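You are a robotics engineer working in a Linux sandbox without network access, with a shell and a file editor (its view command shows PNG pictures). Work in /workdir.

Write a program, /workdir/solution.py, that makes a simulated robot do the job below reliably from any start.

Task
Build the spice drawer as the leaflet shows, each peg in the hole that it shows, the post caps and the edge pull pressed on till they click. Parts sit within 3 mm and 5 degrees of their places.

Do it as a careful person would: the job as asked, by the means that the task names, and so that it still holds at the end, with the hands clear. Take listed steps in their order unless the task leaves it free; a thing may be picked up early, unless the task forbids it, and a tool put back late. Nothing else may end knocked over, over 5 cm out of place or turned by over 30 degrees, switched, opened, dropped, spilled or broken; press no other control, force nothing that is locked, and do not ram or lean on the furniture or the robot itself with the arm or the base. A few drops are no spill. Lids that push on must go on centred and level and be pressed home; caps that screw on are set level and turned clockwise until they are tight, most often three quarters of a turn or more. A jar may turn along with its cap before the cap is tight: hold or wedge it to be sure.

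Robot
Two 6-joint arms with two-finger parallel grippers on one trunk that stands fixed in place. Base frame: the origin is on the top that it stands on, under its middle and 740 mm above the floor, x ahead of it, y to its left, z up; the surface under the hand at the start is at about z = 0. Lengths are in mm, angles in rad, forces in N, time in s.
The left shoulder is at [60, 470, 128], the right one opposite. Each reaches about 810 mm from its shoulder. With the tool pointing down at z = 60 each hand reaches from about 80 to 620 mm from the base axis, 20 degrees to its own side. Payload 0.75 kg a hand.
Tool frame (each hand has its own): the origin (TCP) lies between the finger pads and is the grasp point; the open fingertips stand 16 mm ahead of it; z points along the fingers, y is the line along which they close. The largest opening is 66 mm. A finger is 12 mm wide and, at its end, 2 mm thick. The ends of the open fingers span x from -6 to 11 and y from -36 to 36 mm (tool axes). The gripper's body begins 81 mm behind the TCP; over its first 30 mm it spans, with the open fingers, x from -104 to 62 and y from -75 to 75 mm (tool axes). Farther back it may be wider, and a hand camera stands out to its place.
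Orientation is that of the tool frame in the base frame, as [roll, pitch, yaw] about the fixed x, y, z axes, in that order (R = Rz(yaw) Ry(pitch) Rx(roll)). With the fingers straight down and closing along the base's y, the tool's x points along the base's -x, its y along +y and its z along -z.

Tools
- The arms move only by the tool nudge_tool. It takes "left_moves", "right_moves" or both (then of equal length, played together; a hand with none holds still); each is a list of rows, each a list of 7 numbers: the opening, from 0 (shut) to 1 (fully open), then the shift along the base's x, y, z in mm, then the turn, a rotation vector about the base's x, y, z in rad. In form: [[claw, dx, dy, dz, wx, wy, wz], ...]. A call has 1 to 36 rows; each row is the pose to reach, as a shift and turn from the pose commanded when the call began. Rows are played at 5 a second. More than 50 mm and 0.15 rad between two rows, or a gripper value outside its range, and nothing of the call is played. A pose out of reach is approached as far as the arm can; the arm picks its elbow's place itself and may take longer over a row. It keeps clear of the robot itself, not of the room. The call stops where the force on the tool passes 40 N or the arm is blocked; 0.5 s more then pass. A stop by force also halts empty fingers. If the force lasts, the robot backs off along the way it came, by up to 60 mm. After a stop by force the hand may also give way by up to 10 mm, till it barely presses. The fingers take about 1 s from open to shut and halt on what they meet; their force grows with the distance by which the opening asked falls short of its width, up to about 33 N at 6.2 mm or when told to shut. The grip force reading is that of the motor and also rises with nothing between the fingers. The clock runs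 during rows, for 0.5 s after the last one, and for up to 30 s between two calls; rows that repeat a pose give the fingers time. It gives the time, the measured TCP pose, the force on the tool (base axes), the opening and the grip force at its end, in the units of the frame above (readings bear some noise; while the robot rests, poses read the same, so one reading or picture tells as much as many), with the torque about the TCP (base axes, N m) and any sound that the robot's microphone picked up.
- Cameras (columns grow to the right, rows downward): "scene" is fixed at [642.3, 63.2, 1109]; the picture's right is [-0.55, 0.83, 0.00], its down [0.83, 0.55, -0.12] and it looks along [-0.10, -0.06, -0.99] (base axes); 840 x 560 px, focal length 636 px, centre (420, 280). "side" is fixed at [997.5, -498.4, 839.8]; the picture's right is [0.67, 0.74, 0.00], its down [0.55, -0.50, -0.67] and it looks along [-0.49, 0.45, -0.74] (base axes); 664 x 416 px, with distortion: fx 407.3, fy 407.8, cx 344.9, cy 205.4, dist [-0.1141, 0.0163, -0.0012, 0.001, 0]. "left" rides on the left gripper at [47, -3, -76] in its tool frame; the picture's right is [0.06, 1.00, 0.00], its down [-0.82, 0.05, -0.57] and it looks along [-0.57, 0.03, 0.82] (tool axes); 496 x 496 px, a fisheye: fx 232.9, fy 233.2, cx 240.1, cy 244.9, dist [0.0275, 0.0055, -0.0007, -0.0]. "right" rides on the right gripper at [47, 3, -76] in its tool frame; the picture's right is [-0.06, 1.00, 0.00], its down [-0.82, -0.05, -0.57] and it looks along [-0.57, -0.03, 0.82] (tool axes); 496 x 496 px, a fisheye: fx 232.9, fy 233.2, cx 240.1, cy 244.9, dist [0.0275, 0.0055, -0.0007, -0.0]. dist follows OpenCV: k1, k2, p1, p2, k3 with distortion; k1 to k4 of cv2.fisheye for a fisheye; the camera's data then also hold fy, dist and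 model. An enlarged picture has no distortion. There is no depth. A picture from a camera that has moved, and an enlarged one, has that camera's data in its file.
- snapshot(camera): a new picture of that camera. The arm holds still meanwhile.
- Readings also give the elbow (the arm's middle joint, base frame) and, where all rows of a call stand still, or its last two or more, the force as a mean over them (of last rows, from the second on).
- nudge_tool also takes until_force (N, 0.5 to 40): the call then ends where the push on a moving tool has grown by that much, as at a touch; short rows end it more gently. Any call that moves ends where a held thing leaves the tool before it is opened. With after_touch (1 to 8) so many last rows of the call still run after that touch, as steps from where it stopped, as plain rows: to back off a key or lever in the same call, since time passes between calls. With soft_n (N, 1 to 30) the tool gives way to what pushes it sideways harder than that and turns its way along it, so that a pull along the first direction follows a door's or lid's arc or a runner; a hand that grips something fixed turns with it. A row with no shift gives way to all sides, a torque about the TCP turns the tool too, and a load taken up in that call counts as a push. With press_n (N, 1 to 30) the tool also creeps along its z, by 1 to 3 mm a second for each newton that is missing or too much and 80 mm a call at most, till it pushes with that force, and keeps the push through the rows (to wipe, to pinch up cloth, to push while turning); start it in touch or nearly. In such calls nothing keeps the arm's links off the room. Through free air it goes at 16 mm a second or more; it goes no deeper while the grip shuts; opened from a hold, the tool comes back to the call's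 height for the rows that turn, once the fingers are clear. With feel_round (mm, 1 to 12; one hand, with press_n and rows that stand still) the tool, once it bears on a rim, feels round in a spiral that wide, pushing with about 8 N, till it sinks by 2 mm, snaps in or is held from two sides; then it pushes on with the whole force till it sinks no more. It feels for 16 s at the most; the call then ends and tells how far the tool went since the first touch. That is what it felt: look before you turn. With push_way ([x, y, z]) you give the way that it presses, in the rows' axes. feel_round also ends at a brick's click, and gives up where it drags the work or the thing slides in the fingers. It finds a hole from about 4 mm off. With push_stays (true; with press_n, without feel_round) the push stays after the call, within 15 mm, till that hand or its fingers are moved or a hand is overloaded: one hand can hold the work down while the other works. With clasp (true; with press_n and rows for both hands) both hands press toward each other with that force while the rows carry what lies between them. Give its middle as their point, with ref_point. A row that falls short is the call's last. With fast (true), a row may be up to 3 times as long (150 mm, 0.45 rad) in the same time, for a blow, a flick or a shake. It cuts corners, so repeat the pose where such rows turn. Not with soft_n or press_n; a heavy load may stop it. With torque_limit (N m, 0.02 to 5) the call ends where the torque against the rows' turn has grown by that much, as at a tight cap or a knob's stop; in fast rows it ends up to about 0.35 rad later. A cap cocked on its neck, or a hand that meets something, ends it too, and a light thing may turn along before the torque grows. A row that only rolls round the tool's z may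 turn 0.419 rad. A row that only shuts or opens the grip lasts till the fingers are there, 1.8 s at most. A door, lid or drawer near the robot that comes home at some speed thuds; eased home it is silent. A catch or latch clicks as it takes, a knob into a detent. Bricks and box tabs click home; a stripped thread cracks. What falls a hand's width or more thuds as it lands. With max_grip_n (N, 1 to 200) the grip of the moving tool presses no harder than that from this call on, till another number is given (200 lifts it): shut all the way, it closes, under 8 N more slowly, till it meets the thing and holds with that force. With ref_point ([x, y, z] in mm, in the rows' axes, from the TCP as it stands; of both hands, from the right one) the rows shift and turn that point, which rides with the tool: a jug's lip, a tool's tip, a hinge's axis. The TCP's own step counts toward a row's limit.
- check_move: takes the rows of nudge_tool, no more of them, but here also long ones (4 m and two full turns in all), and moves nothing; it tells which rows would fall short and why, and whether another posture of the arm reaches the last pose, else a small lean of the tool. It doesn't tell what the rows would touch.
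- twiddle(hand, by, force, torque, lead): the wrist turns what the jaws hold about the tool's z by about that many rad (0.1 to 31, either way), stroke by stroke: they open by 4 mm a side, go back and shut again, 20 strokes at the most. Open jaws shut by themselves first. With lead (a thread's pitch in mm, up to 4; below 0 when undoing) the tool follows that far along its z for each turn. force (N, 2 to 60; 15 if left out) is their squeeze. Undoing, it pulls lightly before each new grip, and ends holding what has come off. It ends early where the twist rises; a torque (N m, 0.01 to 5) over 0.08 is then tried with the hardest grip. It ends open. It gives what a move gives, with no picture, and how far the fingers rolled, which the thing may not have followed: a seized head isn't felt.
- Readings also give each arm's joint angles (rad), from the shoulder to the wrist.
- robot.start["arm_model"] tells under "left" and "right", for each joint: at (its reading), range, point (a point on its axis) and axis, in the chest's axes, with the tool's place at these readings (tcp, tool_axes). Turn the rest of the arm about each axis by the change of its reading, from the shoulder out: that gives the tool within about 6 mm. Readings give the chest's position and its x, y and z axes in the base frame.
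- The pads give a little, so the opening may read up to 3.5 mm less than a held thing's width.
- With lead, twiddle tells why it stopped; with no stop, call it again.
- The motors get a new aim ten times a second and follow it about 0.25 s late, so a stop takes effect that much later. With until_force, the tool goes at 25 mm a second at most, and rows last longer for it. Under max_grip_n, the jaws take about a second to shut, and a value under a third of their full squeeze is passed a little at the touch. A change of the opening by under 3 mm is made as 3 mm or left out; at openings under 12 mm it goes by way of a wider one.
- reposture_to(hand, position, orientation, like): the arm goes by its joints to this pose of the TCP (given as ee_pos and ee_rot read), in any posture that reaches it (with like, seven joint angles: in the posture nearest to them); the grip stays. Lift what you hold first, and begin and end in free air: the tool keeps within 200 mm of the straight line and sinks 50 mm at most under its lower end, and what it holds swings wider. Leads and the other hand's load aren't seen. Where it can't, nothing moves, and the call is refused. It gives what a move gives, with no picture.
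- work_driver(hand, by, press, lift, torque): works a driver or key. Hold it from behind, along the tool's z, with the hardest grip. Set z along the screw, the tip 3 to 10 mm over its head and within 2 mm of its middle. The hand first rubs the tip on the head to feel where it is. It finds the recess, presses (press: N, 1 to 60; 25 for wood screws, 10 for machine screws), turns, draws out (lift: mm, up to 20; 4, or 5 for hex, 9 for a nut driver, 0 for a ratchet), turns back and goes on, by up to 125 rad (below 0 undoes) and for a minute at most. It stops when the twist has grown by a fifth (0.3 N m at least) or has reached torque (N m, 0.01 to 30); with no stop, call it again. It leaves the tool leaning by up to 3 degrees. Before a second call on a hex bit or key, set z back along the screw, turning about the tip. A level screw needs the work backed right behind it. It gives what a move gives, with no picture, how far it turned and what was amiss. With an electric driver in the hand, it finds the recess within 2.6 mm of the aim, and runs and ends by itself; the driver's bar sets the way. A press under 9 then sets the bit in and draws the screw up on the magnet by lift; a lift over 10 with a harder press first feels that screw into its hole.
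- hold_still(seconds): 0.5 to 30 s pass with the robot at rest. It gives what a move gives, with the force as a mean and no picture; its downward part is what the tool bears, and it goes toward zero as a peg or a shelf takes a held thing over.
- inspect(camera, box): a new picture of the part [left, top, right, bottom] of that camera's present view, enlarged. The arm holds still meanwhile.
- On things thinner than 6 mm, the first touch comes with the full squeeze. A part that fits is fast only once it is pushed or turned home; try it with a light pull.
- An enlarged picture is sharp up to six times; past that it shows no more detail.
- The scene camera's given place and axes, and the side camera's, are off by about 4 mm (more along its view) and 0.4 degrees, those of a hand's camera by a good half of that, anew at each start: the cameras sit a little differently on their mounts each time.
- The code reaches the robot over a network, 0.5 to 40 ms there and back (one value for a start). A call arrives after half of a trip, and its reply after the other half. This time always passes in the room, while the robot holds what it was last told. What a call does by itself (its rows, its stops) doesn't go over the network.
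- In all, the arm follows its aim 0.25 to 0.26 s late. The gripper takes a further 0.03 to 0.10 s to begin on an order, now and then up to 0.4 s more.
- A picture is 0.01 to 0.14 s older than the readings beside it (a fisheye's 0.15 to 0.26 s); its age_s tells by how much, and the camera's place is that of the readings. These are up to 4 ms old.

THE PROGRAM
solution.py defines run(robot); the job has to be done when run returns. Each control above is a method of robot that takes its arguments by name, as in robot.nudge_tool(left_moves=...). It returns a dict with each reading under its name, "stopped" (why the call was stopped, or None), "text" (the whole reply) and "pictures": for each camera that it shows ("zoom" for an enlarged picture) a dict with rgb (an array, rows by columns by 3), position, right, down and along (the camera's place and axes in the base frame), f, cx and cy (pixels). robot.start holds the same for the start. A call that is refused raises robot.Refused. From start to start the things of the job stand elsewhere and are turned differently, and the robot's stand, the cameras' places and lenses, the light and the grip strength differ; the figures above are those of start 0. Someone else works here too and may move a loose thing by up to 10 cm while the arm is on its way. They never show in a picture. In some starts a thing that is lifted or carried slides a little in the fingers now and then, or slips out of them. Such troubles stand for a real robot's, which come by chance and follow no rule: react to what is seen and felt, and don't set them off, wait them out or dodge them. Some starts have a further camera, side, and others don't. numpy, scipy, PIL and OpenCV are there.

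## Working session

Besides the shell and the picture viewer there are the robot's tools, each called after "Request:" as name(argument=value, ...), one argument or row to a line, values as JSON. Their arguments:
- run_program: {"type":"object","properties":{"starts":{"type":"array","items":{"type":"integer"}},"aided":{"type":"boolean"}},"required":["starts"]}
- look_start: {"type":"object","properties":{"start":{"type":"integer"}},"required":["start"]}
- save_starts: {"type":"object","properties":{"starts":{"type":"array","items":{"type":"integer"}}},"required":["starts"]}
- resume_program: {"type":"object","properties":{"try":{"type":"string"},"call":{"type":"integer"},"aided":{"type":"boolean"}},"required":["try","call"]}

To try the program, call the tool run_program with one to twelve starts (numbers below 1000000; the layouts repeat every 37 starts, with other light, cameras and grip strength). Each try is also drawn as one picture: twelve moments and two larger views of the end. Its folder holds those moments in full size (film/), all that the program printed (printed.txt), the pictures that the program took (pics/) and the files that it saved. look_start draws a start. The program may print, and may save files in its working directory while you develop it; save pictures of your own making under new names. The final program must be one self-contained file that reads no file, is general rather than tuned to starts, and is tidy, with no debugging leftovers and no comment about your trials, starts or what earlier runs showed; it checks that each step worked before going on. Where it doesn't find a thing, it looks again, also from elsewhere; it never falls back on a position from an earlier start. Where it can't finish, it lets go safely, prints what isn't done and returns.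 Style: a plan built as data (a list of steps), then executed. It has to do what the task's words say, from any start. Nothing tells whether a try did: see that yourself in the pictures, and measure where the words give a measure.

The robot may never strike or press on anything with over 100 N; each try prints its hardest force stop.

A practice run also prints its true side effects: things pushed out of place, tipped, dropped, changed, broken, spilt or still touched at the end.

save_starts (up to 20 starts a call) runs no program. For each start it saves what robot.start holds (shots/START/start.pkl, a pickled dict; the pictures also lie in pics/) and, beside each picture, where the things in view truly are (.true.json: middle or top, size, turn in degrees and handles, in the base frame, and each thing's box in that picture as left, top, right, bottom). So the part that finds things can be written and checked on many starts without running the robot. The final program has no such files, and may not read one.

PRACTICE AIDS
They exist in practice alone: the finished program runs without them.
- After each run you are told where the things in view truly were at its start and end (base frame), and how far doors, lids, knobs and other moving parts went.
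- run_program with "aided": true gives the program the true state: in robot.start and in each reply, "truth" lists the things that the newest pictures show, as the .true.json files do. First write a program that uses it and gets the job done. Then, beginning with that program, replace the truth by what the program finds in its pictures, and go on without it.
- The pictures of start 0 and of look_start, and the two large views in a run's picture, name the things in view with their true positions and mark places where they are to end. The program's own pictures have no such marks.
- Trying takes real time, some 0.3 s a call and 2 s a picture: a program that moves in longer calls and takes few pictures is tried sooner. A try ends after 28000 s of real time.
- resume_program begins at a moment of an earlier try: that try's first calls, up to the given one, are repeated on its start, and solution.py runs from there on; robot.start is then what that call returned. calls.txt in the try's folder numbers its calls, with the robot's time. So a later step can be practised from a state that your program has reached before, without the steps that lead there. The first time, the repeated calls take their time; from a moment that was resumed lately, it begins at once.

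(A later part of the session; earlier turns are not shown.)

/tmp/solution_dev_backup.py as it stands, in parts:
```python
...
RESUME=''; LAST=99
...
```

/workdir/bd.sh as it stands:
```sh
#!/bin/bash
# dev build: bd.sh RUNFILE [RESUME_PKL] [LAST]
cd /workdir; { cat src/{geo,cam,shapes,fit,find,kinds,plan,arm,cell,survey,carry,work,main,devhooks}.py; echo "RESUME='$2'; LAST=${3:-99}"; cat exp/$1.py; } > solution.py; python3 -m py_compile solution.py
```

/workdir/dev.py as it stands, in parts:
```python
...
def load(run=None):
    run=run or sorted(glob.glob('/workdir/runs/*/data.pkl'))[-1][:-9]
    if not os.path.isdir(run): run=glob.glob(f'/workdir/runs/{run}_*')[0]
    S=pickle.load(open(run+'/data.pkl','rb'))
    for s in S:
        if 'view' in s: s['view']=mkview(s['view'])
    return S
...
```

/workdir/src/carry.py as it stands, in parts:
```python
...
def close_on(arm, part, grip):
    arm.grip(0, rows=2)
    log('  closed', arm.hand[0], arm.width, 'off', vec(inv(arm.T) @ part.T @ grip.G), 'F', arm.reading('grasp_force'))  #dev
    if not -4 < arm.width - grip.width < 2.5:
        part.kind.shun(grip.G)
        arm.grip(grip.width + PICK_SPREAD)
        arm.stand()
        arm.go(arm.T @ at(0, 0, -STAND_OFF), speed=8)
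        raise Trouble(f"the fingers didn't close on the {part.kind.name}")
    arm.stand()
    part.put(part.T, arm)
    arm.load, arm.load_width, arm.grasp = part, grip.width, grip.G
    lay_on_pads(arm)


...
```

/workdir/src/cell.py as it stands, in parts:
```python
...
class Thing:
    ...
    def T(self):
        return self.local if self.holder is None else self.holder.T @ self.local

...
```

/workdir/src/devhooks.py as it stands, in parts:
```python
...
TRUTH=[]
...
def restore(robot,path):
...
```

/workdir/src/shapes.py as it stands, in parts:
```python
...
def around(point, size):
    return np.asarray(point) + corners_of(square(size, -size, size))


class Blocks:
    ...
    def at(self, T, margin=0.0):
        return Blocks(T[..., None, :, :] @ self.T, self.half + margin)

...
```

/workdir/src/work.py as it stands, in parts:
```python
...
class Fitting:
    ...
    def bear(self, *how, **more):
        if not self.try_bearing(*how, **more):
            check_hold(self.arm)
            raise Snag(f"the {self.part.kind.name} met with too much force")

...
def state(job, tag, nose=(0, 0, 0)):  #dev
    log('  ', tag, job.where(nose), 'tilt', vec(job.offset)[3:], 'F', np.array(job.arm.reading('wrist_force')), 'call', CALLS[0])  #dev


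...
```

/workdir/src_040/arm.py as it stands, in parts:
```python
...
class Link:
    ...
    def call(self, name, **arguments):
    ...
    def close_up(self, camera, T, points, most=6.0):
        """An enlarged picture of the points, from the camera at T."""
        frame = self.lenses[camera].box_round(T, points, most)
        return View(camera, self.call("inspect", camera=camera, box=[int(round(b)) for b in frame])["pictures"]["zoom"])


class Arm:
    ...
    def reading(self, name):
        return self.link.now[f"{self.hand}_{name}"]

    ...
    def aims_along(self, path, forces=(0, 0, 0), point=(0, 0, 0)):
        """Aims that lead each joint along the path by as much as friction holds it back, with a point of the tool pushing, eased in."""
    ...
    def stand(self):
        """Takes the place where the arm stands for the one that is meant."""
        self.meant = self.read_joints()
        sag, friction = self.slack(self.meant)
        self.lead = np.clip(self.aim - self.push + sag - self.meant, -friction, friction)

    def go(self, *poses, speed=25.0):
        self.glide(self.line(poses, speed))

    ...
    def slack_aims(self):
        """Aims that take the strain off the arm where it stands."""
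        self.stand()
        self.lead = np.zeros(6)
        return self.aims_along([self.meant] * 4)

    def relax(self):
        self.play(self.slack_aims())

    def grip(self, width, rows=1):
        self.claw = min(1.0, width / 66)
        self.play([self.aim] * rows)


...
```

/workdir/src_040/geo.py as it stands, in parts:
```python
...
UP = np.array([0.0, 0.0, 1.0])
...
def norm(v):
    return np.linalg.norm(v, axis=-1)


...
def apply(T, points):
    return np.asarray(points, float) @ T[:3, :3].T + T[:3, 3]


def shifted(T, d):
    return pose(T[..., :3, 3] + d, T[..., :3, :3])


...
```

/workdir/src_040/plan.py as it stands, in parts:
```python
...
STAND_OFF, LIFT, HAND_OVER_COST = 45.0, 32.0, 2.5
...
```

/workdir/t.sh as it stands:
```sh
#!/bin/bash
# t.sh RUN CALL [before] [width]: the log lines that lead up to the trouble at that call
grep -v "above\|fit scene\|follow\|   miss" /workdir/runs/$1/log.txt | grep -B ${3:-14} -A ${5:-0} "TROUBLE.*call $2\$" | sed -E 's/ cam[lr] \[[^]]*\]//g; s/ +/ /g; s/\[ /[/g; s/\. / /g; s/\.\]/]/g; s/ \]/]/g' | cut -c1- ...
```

```bash
cd /workdir && cat src/devhooks.py exp/run.py rp.py sub.py see.py big.py crop.py
```

```text
import pickle, os, time, traceback
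np.set_printoptions(precision=1, suppress=True, linewidth=220)
LOG=open(os.environ.get('DEVLOG','log.txt'),'w'); T0=time.time(); CALLS=[0]; SHOT=[0]; PICDIR=os.environ.get('DEVPIC','seen'); os.makedirs(PICDIR,exist_ok=True)
TRUTH=[]
def log(*a): print(*a,file=LOG,flush=True)
def vec(T): d=as_vector(T); return np.r_[d[:3],d[3:]/DEG]
def called(name,arguments,reply):
    CALLS[0]+=1
    if reply.get('truth'): TRUTH[:]=reply['truth']
    extra=[l[:260] for l in reply['text'].split('\n') if l.strip() and not l.startswith(('left_','right_','time','chest','Picture','picture'))]
    if name not in('snapshot','inspect') and (reply.get('stopped') or any(k in reply['text'] for k in('heard','short'))): log('   !',CALLS[0],name,[e for e in extra if 'joints allow' not in e])
def overlay(sight,view,scale=1):
    im=np.ascontiguousarray((255*(view.rgb[...,::-1]/255.)**.7).astype(np.uint8))
    if scale!=1: im=cv2.resize(im,None,fx=scale,fy=scale,interpolation=cv2.INTER_CUBIC)
    for b in sight.bodies:
        if not b.used: continue
        P,D=sight.outline(b,view,6/scale)
        if not len(P): continue
        _,uv,n=sight.normals(b,view,P,D); pl,st=sight.steps(view,uv,n,3)
        for p,o in zip(uv,((st>FAINT*1.5)&(np.abs(pl)<1.3)).any(1)):
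            q=np.round((p+.5)*scale-.5).astype(int); im[q[1]:q[1]+2,q[0]:q[0]+2]=(0,255,0) if o else (255,0,255)
    return im
def shown(tag,sight,bodies,free,cell):
    SHOT[0]+=1; ims=[overlay(sight,v,1 if v.width>600 or len(sight.views)>2 else 1.3) for v in sight.views]
    cv2.imwrite('%s/%03d.jpg'%(PICDIR,SHOT[0]),np.hstack(ims),[1,85])
    txt=[]
    for t,b in bodies.items():
        if isinstance(t,str):
            if b.sigma is not None: txt.append('cam%s %s'%(t[0],vec(inv(cell.eye(t))@b.T)))
        elif b.used and t is None: txt.append('%.2f/%d %s'%(b.score,b.count,vec(b.T)))
        elif b.used and b.count:
            s='%s %.2f/%d'%(t.kind.name.split()[0],b.score,b.count)
            if t not in free and t.kind is not BOTTOM_KIND and (b.score>.4 or b.count<40): continue
            if t in free:
                before=inv(t.holder.camera_in_tool)@t.local if b.carrier else t.T; s+=' %s'%vec(inv(before@b.pivot)@b.T@b.pivot)
                s+=truly(t,b.placed)
            txt.append(s)
    log('  #%d'%SHOT[0],tag,*txt)
KINDS={k.name:k for k in list(globals().values()) if isinstance(k,Kind)}
ARM_KEYS='mount error sightings bias aim meant aim_known trim push lead claw load_width grasp'.split()
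def snapshot_state(cell):
    def ref(h): return None if h is None else h.hand if isinstance(h,Arm) else cell.things.index(h)
    return dict(things=[(t.kind.name,t.local,ref(t.holder),t.fitted) for t in cell.things],board=ref(cell.board),scene=cell.scene,wood=cell.wood,home=cell.home,calls=CALLS[0],
        now={k:v for k,v in cell.link.now.items() if k not in('pictures','text','arm_model','truth')},
        lenses={k:dict(v.__dict__,cache={},rgb=None) for k,v in cell.link.lenses.items()},
        arms={h:dict({k:getattr(a,k) for k in ARM_KEYS},load=ref(a.load)) for h,a in zip(SIDE,cell.arms)})
def checkpoint(cell,tag,**extra):
    pickle.dump(dict(snapshot_state(cell),extra=extra),open('cp_%s.pkl'%tag,'wb'))
    log('== checkpoint',tag,'call',CALLS[0],'robot time',cell.link.now['time'],'real %.0f'%(time.time()-T0),'cpu %.0f'%time.process_time())
def dump(cell,views,free,used,offsets):
    if os.environ.get('DEVLOG'): return
    import hashlib; ix=cell.things.index
    pickle.dump(dict(snapshot_state(cell),views=[dict(v.__dict__,cache={},rgb=hashlib.md5(np.ascontiguousarray(v.rgb).tobytes()).hexdigest()) for v in views],
        free={ix(t):s for t,s in free.items()},used=[ix(t) for t in used],offsets=next((k for k,v in globals().items() if v is offsets and v is not None),None)),open('%s/%03d.pkl'%(PICDIR,SHOT[0]+1),'wb'))
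def restore(robot,path):
    d=pickle.load(open(path,'rb')); cell=Cell.__new__(Cell); L=cell.link=Link.__new__(Link); L.robot=robot; L.clicks=0; L.now=dict(robot.start if robot else d['now']); L.lenses={}
    for k,v in d['lenses'].items(): L.lenses[k]=View.__new__(View); L.lenses[k].__dict__.update(v)
    cell.arms=[Arm(L,h) for h in SIDE]; arms=dict(zip(SIDE,cell.arms)); cell.arms[0].other,cell.arms[1].other=cell.arms[::-1]; cell.scene,cell.wood,cell.random=d['scene'],d['wood'],np.random.default_rng(0); CALLS[0]=d['calls']
    cell.things=[Thing(KINDS[k],T) for k,T,_,_ in d['things']]
    def ref(h): return None if h is None else arms[h] if isinstance(h,str) else cell.things[h]
    for t,(_,_,h,f) in zip(cell.things,d['things']): t.holder,t.fitted=ref(h),f
    for h,a in arms.items(): a.grasp=SAME; a.__dict__.update(d['arms'][h]); a.load=ref(a.load)
    cell.board=ref(d['board']); cell.home=d.get('home',cell.board.T); cell.last_views=[]
    if not isinstance(cell.wood,dict): cell.wood={'scene':cell.wood}
    return cell,d.get('extra',d)
MISSES=[]
def tripped(cell):
    SHOT[0]+=1
    try: cv2.imwrite('%s/%03d.jpg'%(PICDIR,SHOT[0]),cell.link.close_up('scene',cell.scene,around((450,0,0),260)).rgb[...,::-1]); log('  #%d at the trouble'%SHOT[0])
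    except Exception as e: log(e)
def missed(arm,miss):
    d=(jacobian(arm.meant)@miss)[:3]; MISSES.append((arm.hand,arm.load.kind.name if arm.load else '',arm.meant,miss,arm.trim,d))
    if norm(d)>3.5: log('   miss',arm.hand[0],d,(miss*1e3).round())
def truly(t,W):
    same=[x for x in TRUTH if t.kind.name in x['name']]
    if not same: return ''
    m=apply(W,t.kind.shape.middle); x=min(same,key=lambda x:norm(x['centre']-m))
    return ' err%s'%(m-x['centre'])

def run(robot):
    try:
        if RESUME: cell,extra=restore(robot,RESUME); holes,first=extra['holes'],extra['next']
        else:
            cell=Cell(robot); holes=take_stock(cell); first=0; checkpoint(cell,'00',holes=holes,next=0)
            log('holes',holes); log('things',*[(t.kind.name,apply(t.T,t.kind.shape.middle)) for t in cell.things if t.kind in (PEG_KIND,FRONT_KIND)])
        steps=plan(holes)
        for step in steps[:first]:
            if isinstance(step,Step): step.part=min([t for t in cell.things if t.kind is step.kind and t.fitted],key=lambda t:gap(t.local,step.place)[0])
            else: step.done=True
        def first_undone(): return next((i for i,s in enumerate(steps) if not s.done),99)
        for _ in range(30):
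            i=first_undone()
            if i>=LAST: break
            log('STEP',i,steps[i])
            insist(cell,advance,steps)
            checkpoint(cell,'%02d'%first_undone(),holes=holes,next=first_undone())
        print('reached',first_undone())
    except Exception: log(traceback.format_exc()); print(traceback.format_exc()[-300:])
    pickle.dump(MISSES,open('misses.pkl','wb'))
"""offline replay of from_hand dumps"""
import os,sys,glob,hashlib,pickle,json
os.environ['DEVLOG']='/tmp/devlog.txt'; os.environ['DEVPIC']='/tmp/seen'
for _f in 'geo cam shapes fit find kinds plan arm cell survey carry work main devhooks'.split():
    exec(compile(open(f'/workdir/src/{_f}.py').read(),f'/workdir/src/{_f}.py','exec'))
np.set_printoptions(precision=1, suppress=True, linewidth=200)
def pic_index(run):
    f=run+'/index.pkl'
    if not os.path.exists(f):
        pickle.dump({hashlib.md5(np.ascontiguousarray(cv2.imread(p)[...,::-1]).tobytes()).hexdigest():p for p in glob.glob(run+'/pics/*.png')},open(f,'wb'))
    return pickle.load(open(f,'rb'))
def case(run,n):
    run=glob.glob('/workdir/runs/%s*'%run)[0] if not os.path.isdir(run) else run
    cell,d=restore(None,'%s/seen/%03d.pkl'%(run,n)); ix=pic_index(run); views=[]
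    for v in d['views']:
        w=View.__new__(View); w.camera=d.get('hand'); w.__dict__.update(v); w.rgb=np.ascontiguousarray(cv2.imread(ix[v['rgb']])[...,::-1]); views.append(w)
    T=cell.things
    cell.last_views=views
    return cell,list(zip(views[::2],views[1::2])),{T[i]:s for i,s in d['free'].items()},[T[i] for i in d['used']],globals().get(d.get('offsets'))
def cases(run): return sorted(int(os.path.basename(p)[:3]) for p in glob.glob('/workdir/runs/%s*/seen/*.pkl'%run))
def residuals(sight,body,view,reach=4):
    """edge points (body frame), outward-signed misses in mm, ok mask"""
    P,D=sight.outline(body,view,3); X,uv,n=sight.normals(body,view,P,D); pl,st=sight.steps(view,uv,n,reach)
    G=np.stack([((view.project(X+0.05*e)-uv)*n).sum(1)/0.05 for e in np.eye(3)],1)@sight.in_camera(body,view)[:3,:3]
    return P,D,G,pl,st
def sub(f,a,b,n=1):
    f='/workdir/src/'+f+'.py'; s=open(f).read(); assert a in s,(f,a); open(f,'w').write(s.replace(a,b) if n==0 else s.replace(a,b,n))
def cut(f,a,b,new):
    f='/workdir/src/'+f+'.py'; s=open(f).read(); i=s.index(a); j=s.index(b,i) if b else len(s); open(f,'w').write(s[:i]+new+s[j:])
import sys,cv2
from dev import sheet
run=sys.argv[1]; ns=[int(a) for a in sys.argv[2:]]
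import glob
d=glob.glob('/workdir/runs/%s'%run)[0]
ims=[cv2.imread('%s/seen/%03d.jpg'%(d,n)) for n in ns]
sheet(ims,cols=1 if len(ims)<3 else 2,labels=ns)
im=cv2.imread('/workdir/v/a.jpg')
if im.shape[1]>1700: cv2.imwrite('/workdir/v/a.jpg',cv2.resize(im,None,fx=1700/im.shape[1],fy=1700/im.shape[1],interpolation=cv2.INTER_AREA))
import sys,cv2,numpy as np
run=sys.argv[1]; k=[int(c) for c in sys.argv[2].split(',')]; rows=[]
for n in sys.argv[3:]:
    im=cv2.imread('/workdir/runs/%s/seen/%03d.jpg'%(run,int(n))); h=im.shape[0]
    for i in k:
        c=im[:,i*h:(i+1)*h]
        if c.shape[1]==h: c=cv2.resize(c,(560,560),interpolation=cv2.INTER_CUBIC); cv2.putText(c,n,(5,20),0,.6,(0,255,255),2); rows.append(c)
while len(rows)%3: rows.append(0*rows[0])
cv2.imwrite('/workdir/v/a.jpg',np.vstack([np.hstack(rows[i:i+3]) for i in range(0,len(rows),3)]),[1,90])
"""crop.py RUN 'x y z' half n1 n2 ... : crops round a point of the drawer frame, from all views of the dumps"""
import sys
from rp import *
from dev import sheet
run=sys.argv[1]; P=np.array([float(a) for a in sys.argv[2].split()]); half=float(sys.argv[3]); ims=[]; lab=[]
for n in sys.argv[4:]:
    cell,pairs,free,used,off=case(run,int(n))
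    for pair in pairs:
        best=None
        for v in pair:
            X=apply(inv(cell.eye(v.camera)),apply(cell.board.T,P)); uv=v.project(X)
            if X[2]>10 and v.inside(uv,8): best=v,uv,half*v.f/norm(X)
        if best:
            v,uv,r=best; k=170/r
            M=np.array([[k,0,170-k*uv[0]],[0,k,170-k*uv[1]]])
            ims.append(cv2.warpAffine((255*(v.rgb[...,::-1]/255.)**.7).astype(np.uint8),M,(340,340),flags=cv2.INTER_CUBIC)); lab.append(n+v.camera[0])
sheet(ims,cols=5,labels=lab)
```

```bash
cd /workdir && ./t.sh 041_start70 372 16 220; echo; ./t.sh 041_start67 509 14 220; echo; ./t.sh 041_start72 314 12 220
```

```text
 lined [-0.6 1.4 12.7] tilt [0.3 0.4 0] F [-1.9 3.2 0.4] call 342
 lined [1.4 -1.1 16.2] tilt [-0.1 -0.4 -0.1] F [-0.8 0.5 0.9] call 344
 felt [0.8 -0.9 11.5] tilt [-0.3 -0.5 -0] F [-2.4 3.4 5.3] call 345
 lined [-1 -0.4 16.1] tilt [-0.3 0.1 -0.2] F [0 0.2 1] call 347
 #78 hand l r drawer 0.86/545 peg 0.84/403 [0.1 0.2 -0 -0.1 -0.1 -0] err[-5.9 -6.3 1]
 look [-0.5 -0.2 16.1] tilt [-0.4 -0.2 -0.3] F [0 0.2 1] call 351
 lined [0.3 0.4 13.6] tilt [-0.1 0.1 0.3] F [0.3 0.5 0.7] call 353
 lined [0 -0.4 14.6] tilt [-0.1 -0.3 -0.3] F [0.3 -0.1 0.6] call 355
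 felt [0 -0.1 5.2] tilt [0.4 0.1 -0.1] F [1 -0.1 0.6] call 356
 #79 hand l r drawer 0.83/508 peg 0.82/350 [-0.1 0.2 0.1 -0 -0.3 -0] err[-5.4 -6.9 0.1]
 look [-0.1 -0.4 5.2] tilt [0.3 -0.1 -0.1] F [1 -0.1 0.6] call 360
 home [-1.2 0.9 0.1] tilt [0.8 0.2 0.1] F [0.8 -0.9 7] call 361
 #80 hand l r drawer 0.80/449 peg 0.80/292 [-0.3 0.1 0.1 -0 -1.2 -0] err[-5.7 -6.2 -0.1]
 look [0.1 0.1 0] tilt [-0.1 -0.9 -0.1] F [0.8 -0.9 7] call 365
 #81 hand l r drawer 0.88/658 peg 0.02/331 peg 0.12/438 [-0.2 0.3 1 -0.8 -0.6 -0] err[-36.7 38.3 13.9]
 seat peg 0.12/438 [-0.2 0.3 1 -0.8 -0.6 -0]
TROUBLE the peg didn't stay in its place call 372

 #122 hand l r drawer 0.87/558 peg 0.86/386 [-0.2 0.4 0.1 -0.1 -0 -0] err[2.7 4.5 0.6]
 look [-0.5 -0.4 15.7] tilt [0.2 0 0.1] F [0.1 -0.1 1.8] call 486
 lined [2.4 0.6 13.3] tilt [-0.3 -0.5 -0.3] F [1.6 -0.6 1.6] call 488
 lined [-1 -0.3 14.7] tilt [0.2 0.4 0.1] F [0.3 -0.2 0.8] call 490
 lined [-0.1 0.6 14.1] tilt [0.1 -0.2 0.2] F [0.6 -0.1 1.1] call 492
 felt [-1.3 -1.4 5] tilt [-0.2 0.1 -0.1] F [-0.7 1.4 1.4] call 493
 #123 hand l r drawer 0.80/552 peg 0.84/336 [-0.4 0.4 0 -0 -1.9 -0] err[3.6 4.9 0.8]
 look [-0.1 0.2 4.9] tilt [1.3 -1.3 -0.1] F [-0.7 1.4 1.4] call 497
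 home [-1.7 -1.4 0.1] tilt [-0.6 0.5 -0.2] F [-1.9 1.6 6.9] call 498
 #124 hand l r drawer 0.82/469 peg 0.84/320 [-0 0.4 0.2 0 -3.2 -0] err[3.5 5 0.2]
 look [-0.1 0.3 0.3] tilt [1.6 -1.6 -0] F [-1.9 1.6 6.9] call 502
 ! 505 nudge_tool ['heard: thud, thud']
 #125 hand l r drawer 0.85/653 peg 0.07/439 [0.5 0.1 0.5 0.2 0.9 0] err[45.4 -64.7 0.4]
 seat peg 0.07/439 [0.5 0.1 0.5 0.2 0.9 0]
TROUBLE the peg didn't stay in its place call 509

 look [0.1 0.6 13.7] tilt [0.3 0 -0.4] F [1.6 -0.5 0.3] call 291
 lined [0.1 -0.4 16.3] tilt [-0.1 -0.2 0.2] F [0.7 -0.3 0.6] call 293
 lined [-0.3 1.1 12.3] tilt [-0.2 0.1 0] F [1.5 -0.3 1] call 295
 lined [0.5 -1.1 13.9] tilt [0.2 0.1 -0] F [0.9 -0.6 0.5] call 297
 felt [-0.3 -0.6 4.8] tilt [-0 -0.1 -0.3] F [2.9 -0.7 1] call 298
 #96 hand l r drawer 0.81/1007 peg 0.77/397 [-0 0 0.1 -0 1 -0] err[3.7 2.8 0.5]
 look [-0.2 0.4 4.6] tilt [1 -0.2 -0.3] F [2.9 -0.7 1] call 302
 home [-0.4 0.2 -0] tilt [-0.1 -0 0.2] F [2.4 -2 6.1] call 303
 #97 hand l r drawer 0.81/987 peg 0.77/403 [-0.1 0 0.2 0.1 -0.2 -0] err[3.7 3.5 0.3]
 look [-0.2 0.4 0.4] tilt [-0.1 -0.1 0.1] F [2.4 -2 6.1] call 307
 #98 hand l r drawer 0.83/1161 peg 0.11/452 [0 -0.1 0.3 0.1 0.2 -0] err[49.1 70 0.2]
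 seat peg 0.11/452 [0 -0.1 0.3 0.1 0.2 -0]
TROUBLE the peg didn't stay in its place call 314
```

```bash
cd /workdir && sed -n '364,370p' runs/041_start70/calls.txt | cut -c1-700; echo; sed -n '502,507p' runs/041_start67/calls.txt | cut -c1-700; ls runs/041_start70 | head -50
```

```text
364 533.1 s snapshot
365 533.1 s inspect
366 535.7 s nudge_tool
367 537.0 s nudge_tool
368 539.1 s nudge_tool
369 539.1 s snapshot
370 539.1 s inspect

502 722.5 s inspect
503 725.2 s nudge_tool
504 726.5 s nudge_tool
505 728.7 s nudge_tool
506 728.7 s snapshot
507 728.8 s inspect
calls.txt
cp_00.pkl
cp_01.pkl
cp_02.pkl
cp_03.pkl
cp_04.pkl
film
film.png
log.txt
misses.pkl
pics
printed.txt
seen
solution.py
```

```bash
cd /workdir && ./py big.py 041_start72 0,2,3 97 98
```

```text
(no output)
```

View /workdir/v/a.jpg

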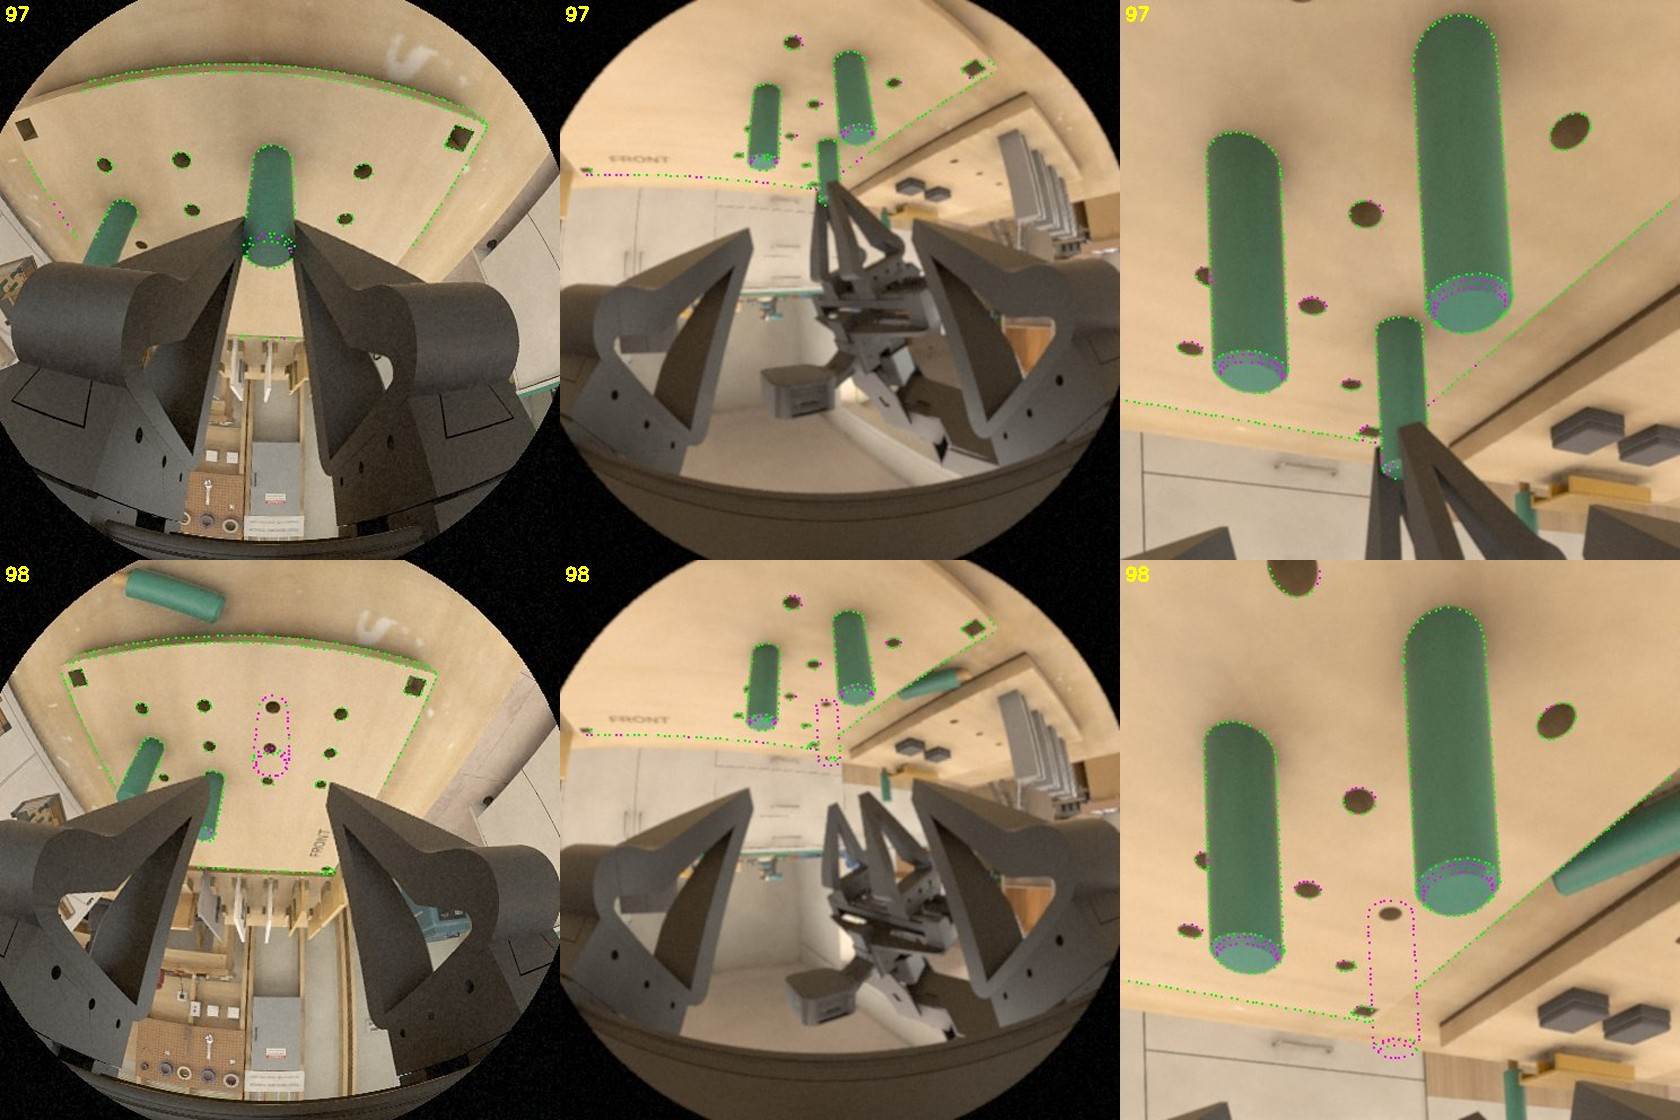

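```bash
cd /workdir && grep -n -A12 "^def release" src_037/carry.py src_040/carry.py | cut -c1-190; grep -n "release(" src_037/*.py | head; sed -n '306,311p' runs/041_start72/calls.txt; ls exp
```

```text
src_037/carry.py:167:def release(arm, T, holder=None):
src_037/carry.py-168-    """Opens the fingers on a part that rests at T, and draws them back."""
src_037/carry.py-169-    arm.relax()
src_037/carry.py-170-    arm.load.put(T, holder)
src_037/carry.py-171-    arm.load = None
src_037/carry.py-172-    arm.grip(arm.load_width + RELEASE_SPREAD, rows=2)
src_037/carry.py-173-    arm.go(arm.T @ at(0, 0, -STAND_OFF), speed=7)
--
src_040/carry.py:189:def release(cell, arm, T, holder=None):
src_040/carry.py-190-    """Opens the fingers, as wide as there is room for, on a part that rests at T, and draws them back."""
src_040/carry.py-191-    arm.relax()
src_040/carry.py-192-    part, arm.load = arm.load, None
src_040/carry.py-193-    part.put(T, holder)
src_040/carry.py-194-    widths = np.minimum(66, arm.load_width + np.array([26, 20, 14, RELEASE_SPREAD]))
src_040/carry.py-195-    way = arm.T @ np.array([at(0, 0, -share * STAND_OFF) for share in (0, 0.4, 1)])
src_040/carry.py-196-    room = np.array([hand_blocks(width, arm.load_width).at(way).clearance(cell.obstacles(part), 4.0).min() for width in widths])
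src_040/carry.py-197-    arm.grip(widths[np.argmax(room > room[-1] - 0.5)], rows=2)
src_040/carry.py-198-    arm.go(way[-1], speed=7)
src_037/carry.py:164:    release(arm, T)
src_037/carry.py:167:def release(arm, T, holder=None):
src_037/work.py:25:    def release(self):
src_037/work.py:290:    release(arm, job.goal, cell.board)
306 450.8 s snapshot
307 450.9 s inspect
308 453.9 s nudge_tool
309 455.2 s nudge_tool
310 457.4 s nudge_tool
311 457.4 s snapshot
base.py
c1.py
drag.py
e1.py
e2.py
e3.py
e4.py
e5.py
e6.py
e7.py
e8.py
e9.py
f1.py
f2.py
p1.py
probe.py
run.py
run2.py
s1.py
```

```bash
cd /workdir && cat > exp/r1.py <<'EOF'
def run(robot):
    cell,d=restore(robot,RESUME); arm=next(a for a in cell.arms if a.load)
    ims=[]
    def shot(tag):
        print(tag,np.array(arm.reading('ee_pos')),np.array(arm.reading('wrist_force')),arm.width,arm.reading('grasp_force'),[l for l in cell.link.now['text'].splitlines() if 'heard' in l])
        robot.hold_still(seconds=0.5)
        for a in (arm,arm.other):
            v=cell.link.close_up(a.hand,a.camera,around(P,45),3.0); im=np.ascontiguousarray(v.rgb[...,::-1]); cv2.putText(im,tag,(5,20),0,.6,(0,255,255),2); ims.append(cv2.resize(im,(400,400)))
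    P=apply(arm.load.T,arm.load.kind.shape.middle)
    shot('start'); arm.relax(); shot('relaxed'); arm.load=None
    arm.grip(44,rows=2); shot('open')
    arm.go(arm.T@at(0,0,-STAND_OFF),speed=7); shot('back')
    cv2.imwrite('sheet.jpg',np.vstack([np.hstack(ims[0::2]),np.hstack(ims[1::2])]))
EOF
./bd.sh r1 /workdir/runs/041_start72/seen/097.pkl
```

```text
(no output)
```

Request:
resume_program(
  try="041_start72",
  call=307,
  aided=true,
)

```text
start 72: the program ran to its end; ended at 460 s after 15 calls; force stops 0; side effects: none; picture: runs/042_start72/film.png
truly, at the start (base frame, mm): drawer bottom middle [491.0, 61.0, 11.0], turned 89.0 degrees; corner post middle [410.0, 294.0, 52.0], turned 90.0 degrees; corner post middle [410.0, 348.0, 52.0], turned 90.0 degrees; corner post middle [410.0, 402.0, 52.0], turned 90.0 degrees; corner post middle [410.0, 456.0, 52.0], turned 90.0 degrees; jar peg middle [530.0, 233.0, 34.0], turned -4.0 degrees; jar peg middle [480.0, 348.0, 41.0], turned 90.0 degrees; jar peg middle [480.0, 402.0, 41.0], turned 90.0 degrees; jar peg middle [687.0, 367.0, 34.0], turned 14.0 degrees; short divider middle [625.0, -310.0, 36.0], turned 90.0 degrees; short divider middle [625.0, -160.0, 36.0], turned 90.0 degrees; long divider middle [572.0, -235.0, 36.0], turned 90.0 degrees; plain side panel middle [525.0, -235.0, 44.0], turned 90.0 degrees; ribbed side panel middle [477.0, -235.0, 44.0], turned 90.0 degrees; back panel middle [427.0, -235.0, 44.0], turned 90.0 degrees; oak front panel middle [284.0, -280.0, 41.0], turned 30.0 degrees
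truly, at the end (base frame, mm): drawer bottom middle [491.0, 61.0, 11.0], turned 89.0 degrees; corner post middle [410.0, 294.0, 52.0], turned 90.0 degrees; corner post middle [410.0, 348.0, 52.0], turned 90.0 degrees; corner post middle [410.0, 402.0, 52.0], turned 90.0 degrees; corner post middle [410.0, 456.0, 52.0], turned 90.0 degrees; jar peg middle [514.0, 159.0, 44.0], turned 11.0 degrees; jar peg middle [426.0, 126.0, 44.0], turned -152.0 degrees; jar peg middle [469.0, 91.0, 44.0], turned -165.0 degrees; jar peg middle [687.0, 367.0, 34.0], turned 14.0 degrees; short divider middle [625.0, -310.0, 36.0], turned 90.0 degrees; short divider middle [625.0, -160.0, 36.0], turned 90.0 degrees; long divider middle [572.0, -235.0, 36.0], turned 90.0 degrees; plain side panel middle [525.0, -235.0, 44.0], turned 90.0 degrees; ribbed side panel middle [477.0, -235.0, 44.0], turned 90.0 degrees; back panel middle [427.0, -235.0, 44.0], turned 90.0 degrees; oak front panel middle [284.0, -280.0, 41.0], turned 30.0 degrees
start [514.9 158.4  80.7] [ 4.  -2.5  4.2] 16.5 30.1 []
relaxed [514.8 158.6  80.9] [-0.9  0.2 -2.4] 16.5 30.4 []
open [515.2 158.5  81.2] [ 1.9 -0.1  0.4] 44.5 0.0 []
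back [514.9 175.3 122.7] [ 0.4 -0.3 -1.9] 44.5 0.1 []
```

```bash
cd /workdir && cat > exp/r2.py <<'EOF'
def run(robot):
    cell,d=restore(robot,RESUME); arm=next(a for a in cell.arms if a.load)
    ims=[]
    def shot(tag):
        print(tag,np.array(arm.reading('ee_pos')),np.array(arm.reading('wrist_force')),arm.width,arm.reading('grasp_force'),[l for l in cell.link.now['text'].splitlines() if 'heard' in l])
        for a in (arm,arm.other):
            v=cell.link.close_up(a.hand,a.camera,around(P,45),3.0); im=np.ascontiguousarray(v.rgb[...,::-1]); cv2.putText(im,tag,(5,20),0,.6,(0,255,255),2); ims.append(cv2.resize(im,(400,400)))
        print([(t['name'],t['centre']) for t in TRUTH if 'peg' in t['name']])
    P=apply(arm.load.T,arm.load.kind.shape.middle)
    shot('start'); cell.link.call('hold_still',seconds=0.5); shot('0.5'); cell.link.call('hold_still',seconds=1); shot('1.5')
    cv2.imwrite('sheet.jpg',np.vstack([np.hstack(ims[0::2]),np.hstack(ims[1::2])]))
EOF
./bd.sh r2 /workdir/runs/041_start72/seen/097.pkl
```

```text
(no output)
```

Request:
resume_program(
  try="041_start72",
  call=309,
  aided=true,
)

```text
start 72: the program ran to its end; ended at 458 s after 8 calls; force stops 0; side effects: none; picture: runs/043_start72/film.png
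truly, at the start (base frame, mm): drawer bottom middle [491.0, 61.0, 11.0], turned 89.0 degrees; corner post middle [410.0, 294.0, 52.0], turned 90.0 degrees; corner post middle [410.0, 348.0, 52.0], turned 90.0 degrees; corner post middle [410.0, 402.0, 52.0], turned 90.0 degrees; corner post middle [410.0, 456.0, 52.0], turned 90.0 degrees; jar peg middle [530.0, 233.0, 34.0], turned -4.0 degrees; jar peg middle [480.0, 348.0, 41.0], turned 90.0 degrees; jar peg middle [480.0, 402.0, 41.0], turned 90.0 degrees; jar peg middle [687.0, 367.0, 34.0], turned 14.0 degrees; short divider middle [625.0, -310.0, 36.0], turned 90.0 degrees; short divider middle [625.0, -160.0, 36.0], turned 90.0 degrees; long divider middle [572.0, -235.0, 36.0], turned 90.0 degrees; plain side panel middle [525.0, -235.0, 44.0], turned 90.0 degrees; ribbed side panel middle [477.0, -235.0, 44.0], turned 90.0 degrees; back panel middle [427.0, -235.0, 44.0], turned 90.0 degrees; oak front panel middle [284.0, -280.0, 41.0], turned 30.0 degrees
truly, at the end (base frame, mm): drawer bottom middle [491.0, 60.0, 11.0], turned 89.0 degrees; corner post middle [410.0, 294.0, 52.0], turned 90.0 degrees; corner post middle [410.0, 348.0, 52.0], turned 90.0 degrees; corner post middle [410.0, 402.0, 52.0], turned 90.0 degrees; corner post middle [410.0, 456.0, 52.0], turned 90.0 degrees; jar peg middle [453.0, 231.0, 9.0], turned 64.0 degrees; jar peg middle [426.0, 126.0, 44.0], turned -147.0 degrees; jar peg middle [469.0, 91.0, 44.0], turned -166.0 degrees; jar peg middle [687.0, 367.0, 34.0], turned 14.0 degrees; short divider middle [625.0, -310.0, 36.0], turned 90.0 degrees; short divider middle [625.0, -160.0, 36.0], turned 90.0 degrees; long divider middle [572.0, -235.0, 36.0], turned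 90.0 degrees; plain side panel middle [525.0, -235.0, 44.0], turned 90.0 degrees; ribbed side panel middle [477.0, -235.0, 44.0], turned 90.0 degrees; back panel middle [427.0, -235.0, 44.0], turned 90.0 degrees; oak front panel middle [284.0, -280.0, 41.0], turned 30.0 degrees
start [516.1 158.   82.6] [0.3 0.4 0. ] 44.5 0.0 []
[('jar peg', [457.0, 241.0, 12.0]), ('jar peg', [426.0, 126.0, 44.0]), ('jar peg', [469.0, 91.0, 44.0]), ('jar peg', [687.0, 367.0, 34.0])]
0.5 [516.1 158.   82.6] [ 0.3 -0.8  0.4] 44.5 0.0 []
[('jar peg', [453.0, 231.0, 9.0]), ('jar peg', [426.0, 126.0, 44.0]), ('jar peg', [469.0, 91.0, 44.0]), ('jar peg', [687.0, 367.0, 34.0])]
1.5 [516.1 158.   82.6] [ 1.9 -0.8  0. ] 44.5 0.1 []
[('jar peg', [453.0, 231.0, 9.0]), ('jar peg', [426.0, 126.0, 44.0]), ('jar peg', [469.0, 91.0, 44.0]), ('jar peg', [687.0, 367.0, 34.0])]
```

```bash
cd /workdir && cat > exp/r3.py <<'EOF'
MODES=['slow']*12+['narrow']*12+['wide']*12
def run(robot):
    cell,d=restore(robot,RESUME); arm=next(a for a in cell.arms if a.load); peg=arm.load
    P=apply(peg.T,peg.kind.shape.middle); arm.slack_aims(); arm.aim=arm.aims_along([arm.meant]*4)[-1]; tool=arm.T; out=[]
    def where():
        cell.link.call('snapshot',camera=arm.other.hand)
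        t=min([t for t in TRUTH if 'peg' in t['name']],key=lambda t:norm(t['centre']-P)); return t
    for i,mode in enumerate(MODES):
        if mode=='wide': arm.grip(44,rows=2)
        elif mode=='narrow': arm.grip(27,rows=2)
        else:
            cell.link.call('nudge_tool',**{arm.hand+'_moves':[[w/66,0,0,0,0,0,0] for w in (13,13,17,17,21,21,25,30,36,44,44)]}); arm.claw=44/66
        t=where(); out.append('%s %s'%(mode[0],[v for k,v in t.items() if 'turn' in k][0]))
        if norm(t['centre']-P)>15: out.append('GONE'); break
        arm.grip(0,rows=2); arm.stand()
        arm.bear([shifted(tool,np.r_[cell.random.normal(0,1.2,2),0])],-6*UP,np.zeros(3)); arm.relax()
    print(out)
EOF
./bd.sh r3 /workdir/runs/041_start72/seen/097.pkl
```

```text
(no output)
```

Request:
resume_program(
  try="041_start72",
  call=308,
  aided=true,
)

```text
start 72: the program crashed; ended at 458 s after 2 calls; force stops 0; side effects: none; picture: runs/044_start72/film.png
truly, at the start (base frame, mm): drawer bottom middle [491.0, 61.0, 11.0], turned 89.0 degrees; corner post middle [410.0, 294.0, 52.0], turned 90.0 degrees; corner post middle [410.0, 348.0, 52.0], turned 90.0 degrees; corner post middle [410.0, 402.0, 52.0], turned 90.0 degrees; corner post middle [410.0, 456.0, 52.0], turned 90.0 degrees; jar peg middle [530.0, 233.0, 34.0], turned -4.0 degrees; jar peg middle [480.0, 348.0, 41.0], turned 90.0 degrees; jar peg middle [480.0, 402.0, 41.0], turned 90.0 degrees; jar peg middle [687.0, 367.0, 34.0], turned 14.0 degrees; short divider middle [625.0, -310.0, 36.0], turned 90.0 degrees; short divider middle [625.0, -160.0, 36.0], turned 90.0 degrees; long divider middle [572.0, -235.0, 36.0], turned 90.0 degrees; plain side panel middle [525.0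, -235.0, 44.0], turned 90.0 degrees; ribbed side panel middle [477.0, -235.0, 44.0], turned 90.0 degrees; back panel middle [427.0, -235.0, 44.0], turned 90.0 degrees; oak front panel middle [284.0, -280.0, 41.0], turned 30.0 degrees
truly, at the end (base frame, mm): drawer bottom middle [491.0, 61.0, 11.0], turned 89.0 degrees; corner post middle [410.0, 294.0, 52.0], turned 90.0 degrees; corner post middle [410.0, 348.0, 52.0], turned 90.0 degrees; corner post middle [410.0, 402.0, 52.0], turned 90.0 degrees; corner post middle [410.0, 456.0, 52.0], turned 90.0 degrees; jar peg middle [515.0, 158.0, 44.0], turned 11.0 degrees; jar peg middle [426.0, 126.0, 44.0], turned -152.0 degrees; jar peg middle [469.0, 91.0, 44.0], turned -165.0 degrees; jar peg middle [687.0, 367.0, 34.0], turned 14.0 degrees; short divider middle [625.0, -310.0, 36.0], turned 90.0 degrees; short divider middle [625.0, -160.0, 36.0], turned 90.0 degrees; long divider middle [572.0, -235.0, 36.0], turned 90.0 degrees; plain side panel middle [525.0, -235.0, 44.0], turned 90.0 degrees; ribbed side panel middle [477.0, -235.0, 44.0], turned 90.0 degrees; back panel middle [427.0, -235.0, 44.0], turned 90.0 degrees; oak front panel middle [284.0, -280.0, 41.0], turned 30.0 degrees
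Traceback (most recent call last):
  File "solution.py", line 2717, in run
    t=where(); out.append('%s %s'%(mode[0],[v for k,v in t.items() if 'turn' in k][0]))
                                           ~~~~~~~~~~~~~~~~~~~~~~~~~~~~~~~~~~~~~~~^^^
IndexError: list index out of range
```

```bash
cd /workdir && python3 - <<'EOF'
import json,glob
f=glob.glob('shots/*/pics/*scene*.true.json')[0]; d=json.load(open(f)); print(d[1] if isinstance(d,list) else str(d)[:400])
EOF
sed -i "s/\[v for k,v in t.items() if 'turn' in k\]\[0\]/[v for k,v in t.items() if k not in ('name','centre','size','box')]/" exp/r3.py; ./bd.sh r3 /workdir/runs/041_start72/seen/097.pkl
```

```text
{'time_s': 0.0, 'things': [{'name': 'drawer bottom', 'centre': [503.0, 19.0, 11.0], 'size': [280.0, 240.0, 22.0], 'yaw': 91.0, 'tilt': 0, 'foot_top_z': [0.0, 22.0], 'box': [338, 223, 495, 375]}, {'name': 'corner post', 'centre': [407.0, 249.0, 52.0], 'size': [22.0, 22.0, 94.0], 'yaw': 90.0, 'tilt': 0, 'foot_top_z': [5.0, 99.0], 'box': [433, 178, 447, 207]}, {'name': 'corner post', 'centre': [407.0
```

Request:
resume_program(
  try="041_start72",
  call=308,
  aided=true,
)

```text
start 72: the program ran to its end; ended at 674 s after 180 calls; force stops 0; side effects: dr peg0 is still touched; picture: runs/045_start72/film.png
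truly, at the start (base frame, mm): drawer bottom middle [491.0, 61.0, 11.0], turned 89.0 degrees; corner post middle [410.0, 294.0, 52.0], turned 90.0 degrees; corner post middle [410.0, 348.0, 52.0], turned 90.0 degrees; corner post middle [410.0, 402.0, 52.0], turned 90.0 degrees; corner post middle [410.0, 456.0, 52.0], turned 90.0 degrees; jar peg middle [530.0, 233.0, 34.0], turned -4.0 degrees; jar peg middle [480.0, 348.0, 41.0], turned 90.0 degrees; jar peg middle [480.0, 402.0, 41.0], turned 90.0 degrees; jar peg middle [687.0, 367.0, 34.0], turned 14.0 degrees; short divider middle [625.0, -310.0, 36.0], turned 90.0 degrees; short divider middle [625.0, -160.0, 36.0], turned 90.0 degrees; long divider middle [572.0, -235.0, 36.0], turned 90.0 degrees; plain side panel middle [525.0, -235.0, 44.0], turned 90.0 degrees; ribbed side panel middle [477.0, -235.0, 44.0], turned 90.0 degrees; back panel middle [427.0, -235.0, 44.0], turned 90.0 degrees; oak front panel middle [284.0, -280.0, 41.0], turned 30.0 degrees
truly, at the end (base frame, mm): drawer bottom middle [491.0, 61.0, 11.0], turned 89.0 degrees; corner post middle [410.0, 294.0, 52.0], turned 90.0 degrees; corner post middle [410.0, 348.0, 52.0], turned 90.0 degrees; corner post middle [410.0, 402.0, 52.0], turned 90.0 degrees; corner post middle [410.0, 456.0, 52.0], turned 90.0 degrees; jar peg middle [515.0, 159.0, 44.0], turned 10.0 degrees; jar peg middle [426.0, 126.0, 44.0], turned -152.0 degrees; jar peg middle [469.0, 91.0, 44.0], turned -166.0 degrees; jar peg middle [687.0, 367.0, 34.0], turned 14.0 degrees; short divider middle [625.0, -310.0, 36.0], turned 90.0 degrees; short divider middle [625.0, -160.0, 36.0], turned 90.0 degrees; long divider middle [572.0, -235.0, 36.0], turned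 90.0 degrees; plain side panel middle [525.0, -235.0, 44.0], turned 90.0 degrees; ribbed side panel middle [477.0, -235.0, 44.0], turned 90.0 degrees; back panel middle [427.0, -235.0, 44.0], turned 90.0 degrees; oak front panel middle [284.0, -280.0, 41.0], turned 30.0 degrees
['s [11.0, 0, [10.0, 77.0]]', 's [10.0, 0, [10.0, 77.0]]', 's [11.0, 0, [10.0, 77.0]]', 's [10.0, 0, [10.0, 77.0]]', 's [10.0, 0, [10.0, 77.0]]', 's [10.0, 0, [10.0, 77.0]]', 's [10.0, 0, [10.0, 77.0]]', 's [10.0, 0, [10.0, 77.0]]', 's [11.0, 0, [10.0, 77.0]]', 's [11.0, 0, [10.0, 77.0]]', 's [11.0, 0, [10.0, 77.0]]', 's [10.0, 0, [10.0, 77.0]]', 'n [10.0, 0, [10.0, 77.0]]', 'n [10.0, 0, [10.0, 77.0]]', 'n [11.0, 0, [10.0, 77.0]]', 'n [10.0, 0, [10.0, 77.0]]', 'n [10.0, 0, [10.0, 77.0]]', 'n [10.0, 0, [10.0, 77.0]]', 'n [10.0, 0, [10.0, 77.0]]', 'n [10.0, 0, [10.0, 77.0]]', 'n [10.0, 0, [10.0, 77.0]]', 'n [10.0, 0, [10.0, 77.0]]', 'n [10.0, 0, [10.0, 77.0]]', 'n [10.0, 0, [10.0, 77.0]]', 'w [10.0, 0, [10.0, 77.0]]', 'w [10.0, 0, [10.0, 77.0]]', 'w [10.0, 0, [10.0, 77.0]]', 'w [10.0, 0, [10.0, 77.0]]', 'w [10.0, 0, [10.0, 77.0]]', 'w [10.0, 0, [10.0, 77.0]]', 'w [10.0, 0, [10.0, 77.0]]', 'w [10.0, 0, [10.0, 77.0]]', 'w [10.0, 0, [10.0, 77.0]]', 'w [10.0, 0, [10.0, 77.0]]', 'w [10.0, 0, [10.0, 77.0]]', 'w [10.0, 0, [10.0, 77.0]]']
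```

```bash
cd /workdir && cat > exp/r4.py <<'EOF'
def run(robot):
    r=robot.start; print(r['time'],r['left_ee_pos'],r['left_width'],r['left_grasp_force'],r['left_wrist_force'])
    r=robot.nudge_tool(left_moves=[[44/66,0,0,0,0,0,0]]*2); print(r['text'][:900])
    r=robot.snapshot(camera='scene'); print([(t['centre'],t['tilt']) for t in r['truth'] if 'peg' in t['name']])
EOF
./bd.sh r4 /workdir/runs/041_start72/seen/097.pkl; grep -n "^STEP\|route\|closed\|slid\|follow" runs/041_start72/log.txt | sed -n 1,28p | cut -c1-200
```

```text
12:  follow drawer bottom 0.86 [ 0. -0. -0.  0.  0. -0.] from home [ 0. -0. -0.  0.  0. -0.]
14:  follow rack 0.62 [ 0.5  0.2 -0.   0.  -0.  -0. ] 
16:  follow tray 0.71 [ 0.1 -0.1  0.   0.   0.   0. ] 
38:  follow drawer bottom 0.85 [-0.  0. -0.  0.  0. -0.] from home [-0.  0. -0.  0.  0. -0.]
49:  follow drawer bottom 0.86 [-0.  0. -0.  0.  0. -0.] from home [-0.  0. -0.  0.  0. -0.]
53:STEP 0 the caps laid out
55:  follow drawer bottom 0.86 [ 0. -0. -0.  0.  0.  0.] from home [-0. -0. -0.  0.  0. -0.]
56: route 4.6 [554.1 459.6  27.1] [('l', array([ 0. ,  3.5, 10.7]), 'h-90 p0.92 r0')]
60:  closed l 27.6 off [-1.3  0.4 -1.3 -0.2  0.4  0.1] F 29.9
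62:  follow drawer bottom 0.86 [ 0.  0. -0.  0.  0.  0.] from home [ 0.  0. -0.  0.  0. -0.]
63: route 4.6 [462.8   0.6  30.1] [('r', array([-3.5,  0. , 10.7]), 'h0 p0.92 r0')]
67:  closed r 27.6 off [ 2.3  0.4 -1.5 -0.2  0.4 -0. ] F 29.4
72:  follow drawer bottom 0.86 [-0. -0. -0.  0.  0. -0.] from home [-0.  0. -0.  0.  0. -0.]
74:  follow rack 0.80 [-0.1 -0.1 -0.   0.  -0.   0. ] 
76:  follow tray 0.82 [-0.1  0.  -0.   0.  -0.  -0. ] 
102:  follow drawer bottom 0.85 [ 0. -0. -0.  0.  0.  0.] from home [-0. -0. -0.  0.  0. -0.]
103: route 4.6 [553.8 405.5  27.1] [('l', array([ 0. ,  3.5, 10.7]), 'h-90 p0.92 r0')]
107:  closed l 27.6 off [-1.1 -1.  -1.5  0.1  0.   0.1] F 30.4
109:  follow drawer bottom 0.86 [ 0.  0. -0.  0.  0.  0.] from home [ 0.  0. -0.  0.  0.  0.]
110: route 4.6 [462.8   0.6  30.1] [('r', array([-3.5,  0. , 10.7]), 'h0 p0.92 r0')]
114:  closed r 27.6 off [ 1.7 -1.2  0.4  0.2  0.2  0. ] F 29.8
116:  follow drawer bottom 0.86 [-0.  0. -0.  0.  0. -0.] from home [ 0.  0. -0.  0.  0.  0.]
118:STEP 1 the peg at (-66, 64) on the drawer bottom
120:  follow drawer bottom 0.86 [-0. -0. -0.  0.  0. -0.] from home [ 0.  0. -0.  0.  0. -0.]
122:  follow tray 0.83 [-0.  0. -0.  0. -0.  0.] 
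123: route 0.0 [483.5 351.5  19. ] [('l', array([-0. , -0.4, 32.3]), 'h90 p0.39 r0')]
126:  closed l 16.7 off [ 0.3  0.1 -0.4  0.1 -0.  -0. ] F 30.1
144:STEP 2 the peg at (-22, 30) on the drawer bottom
```

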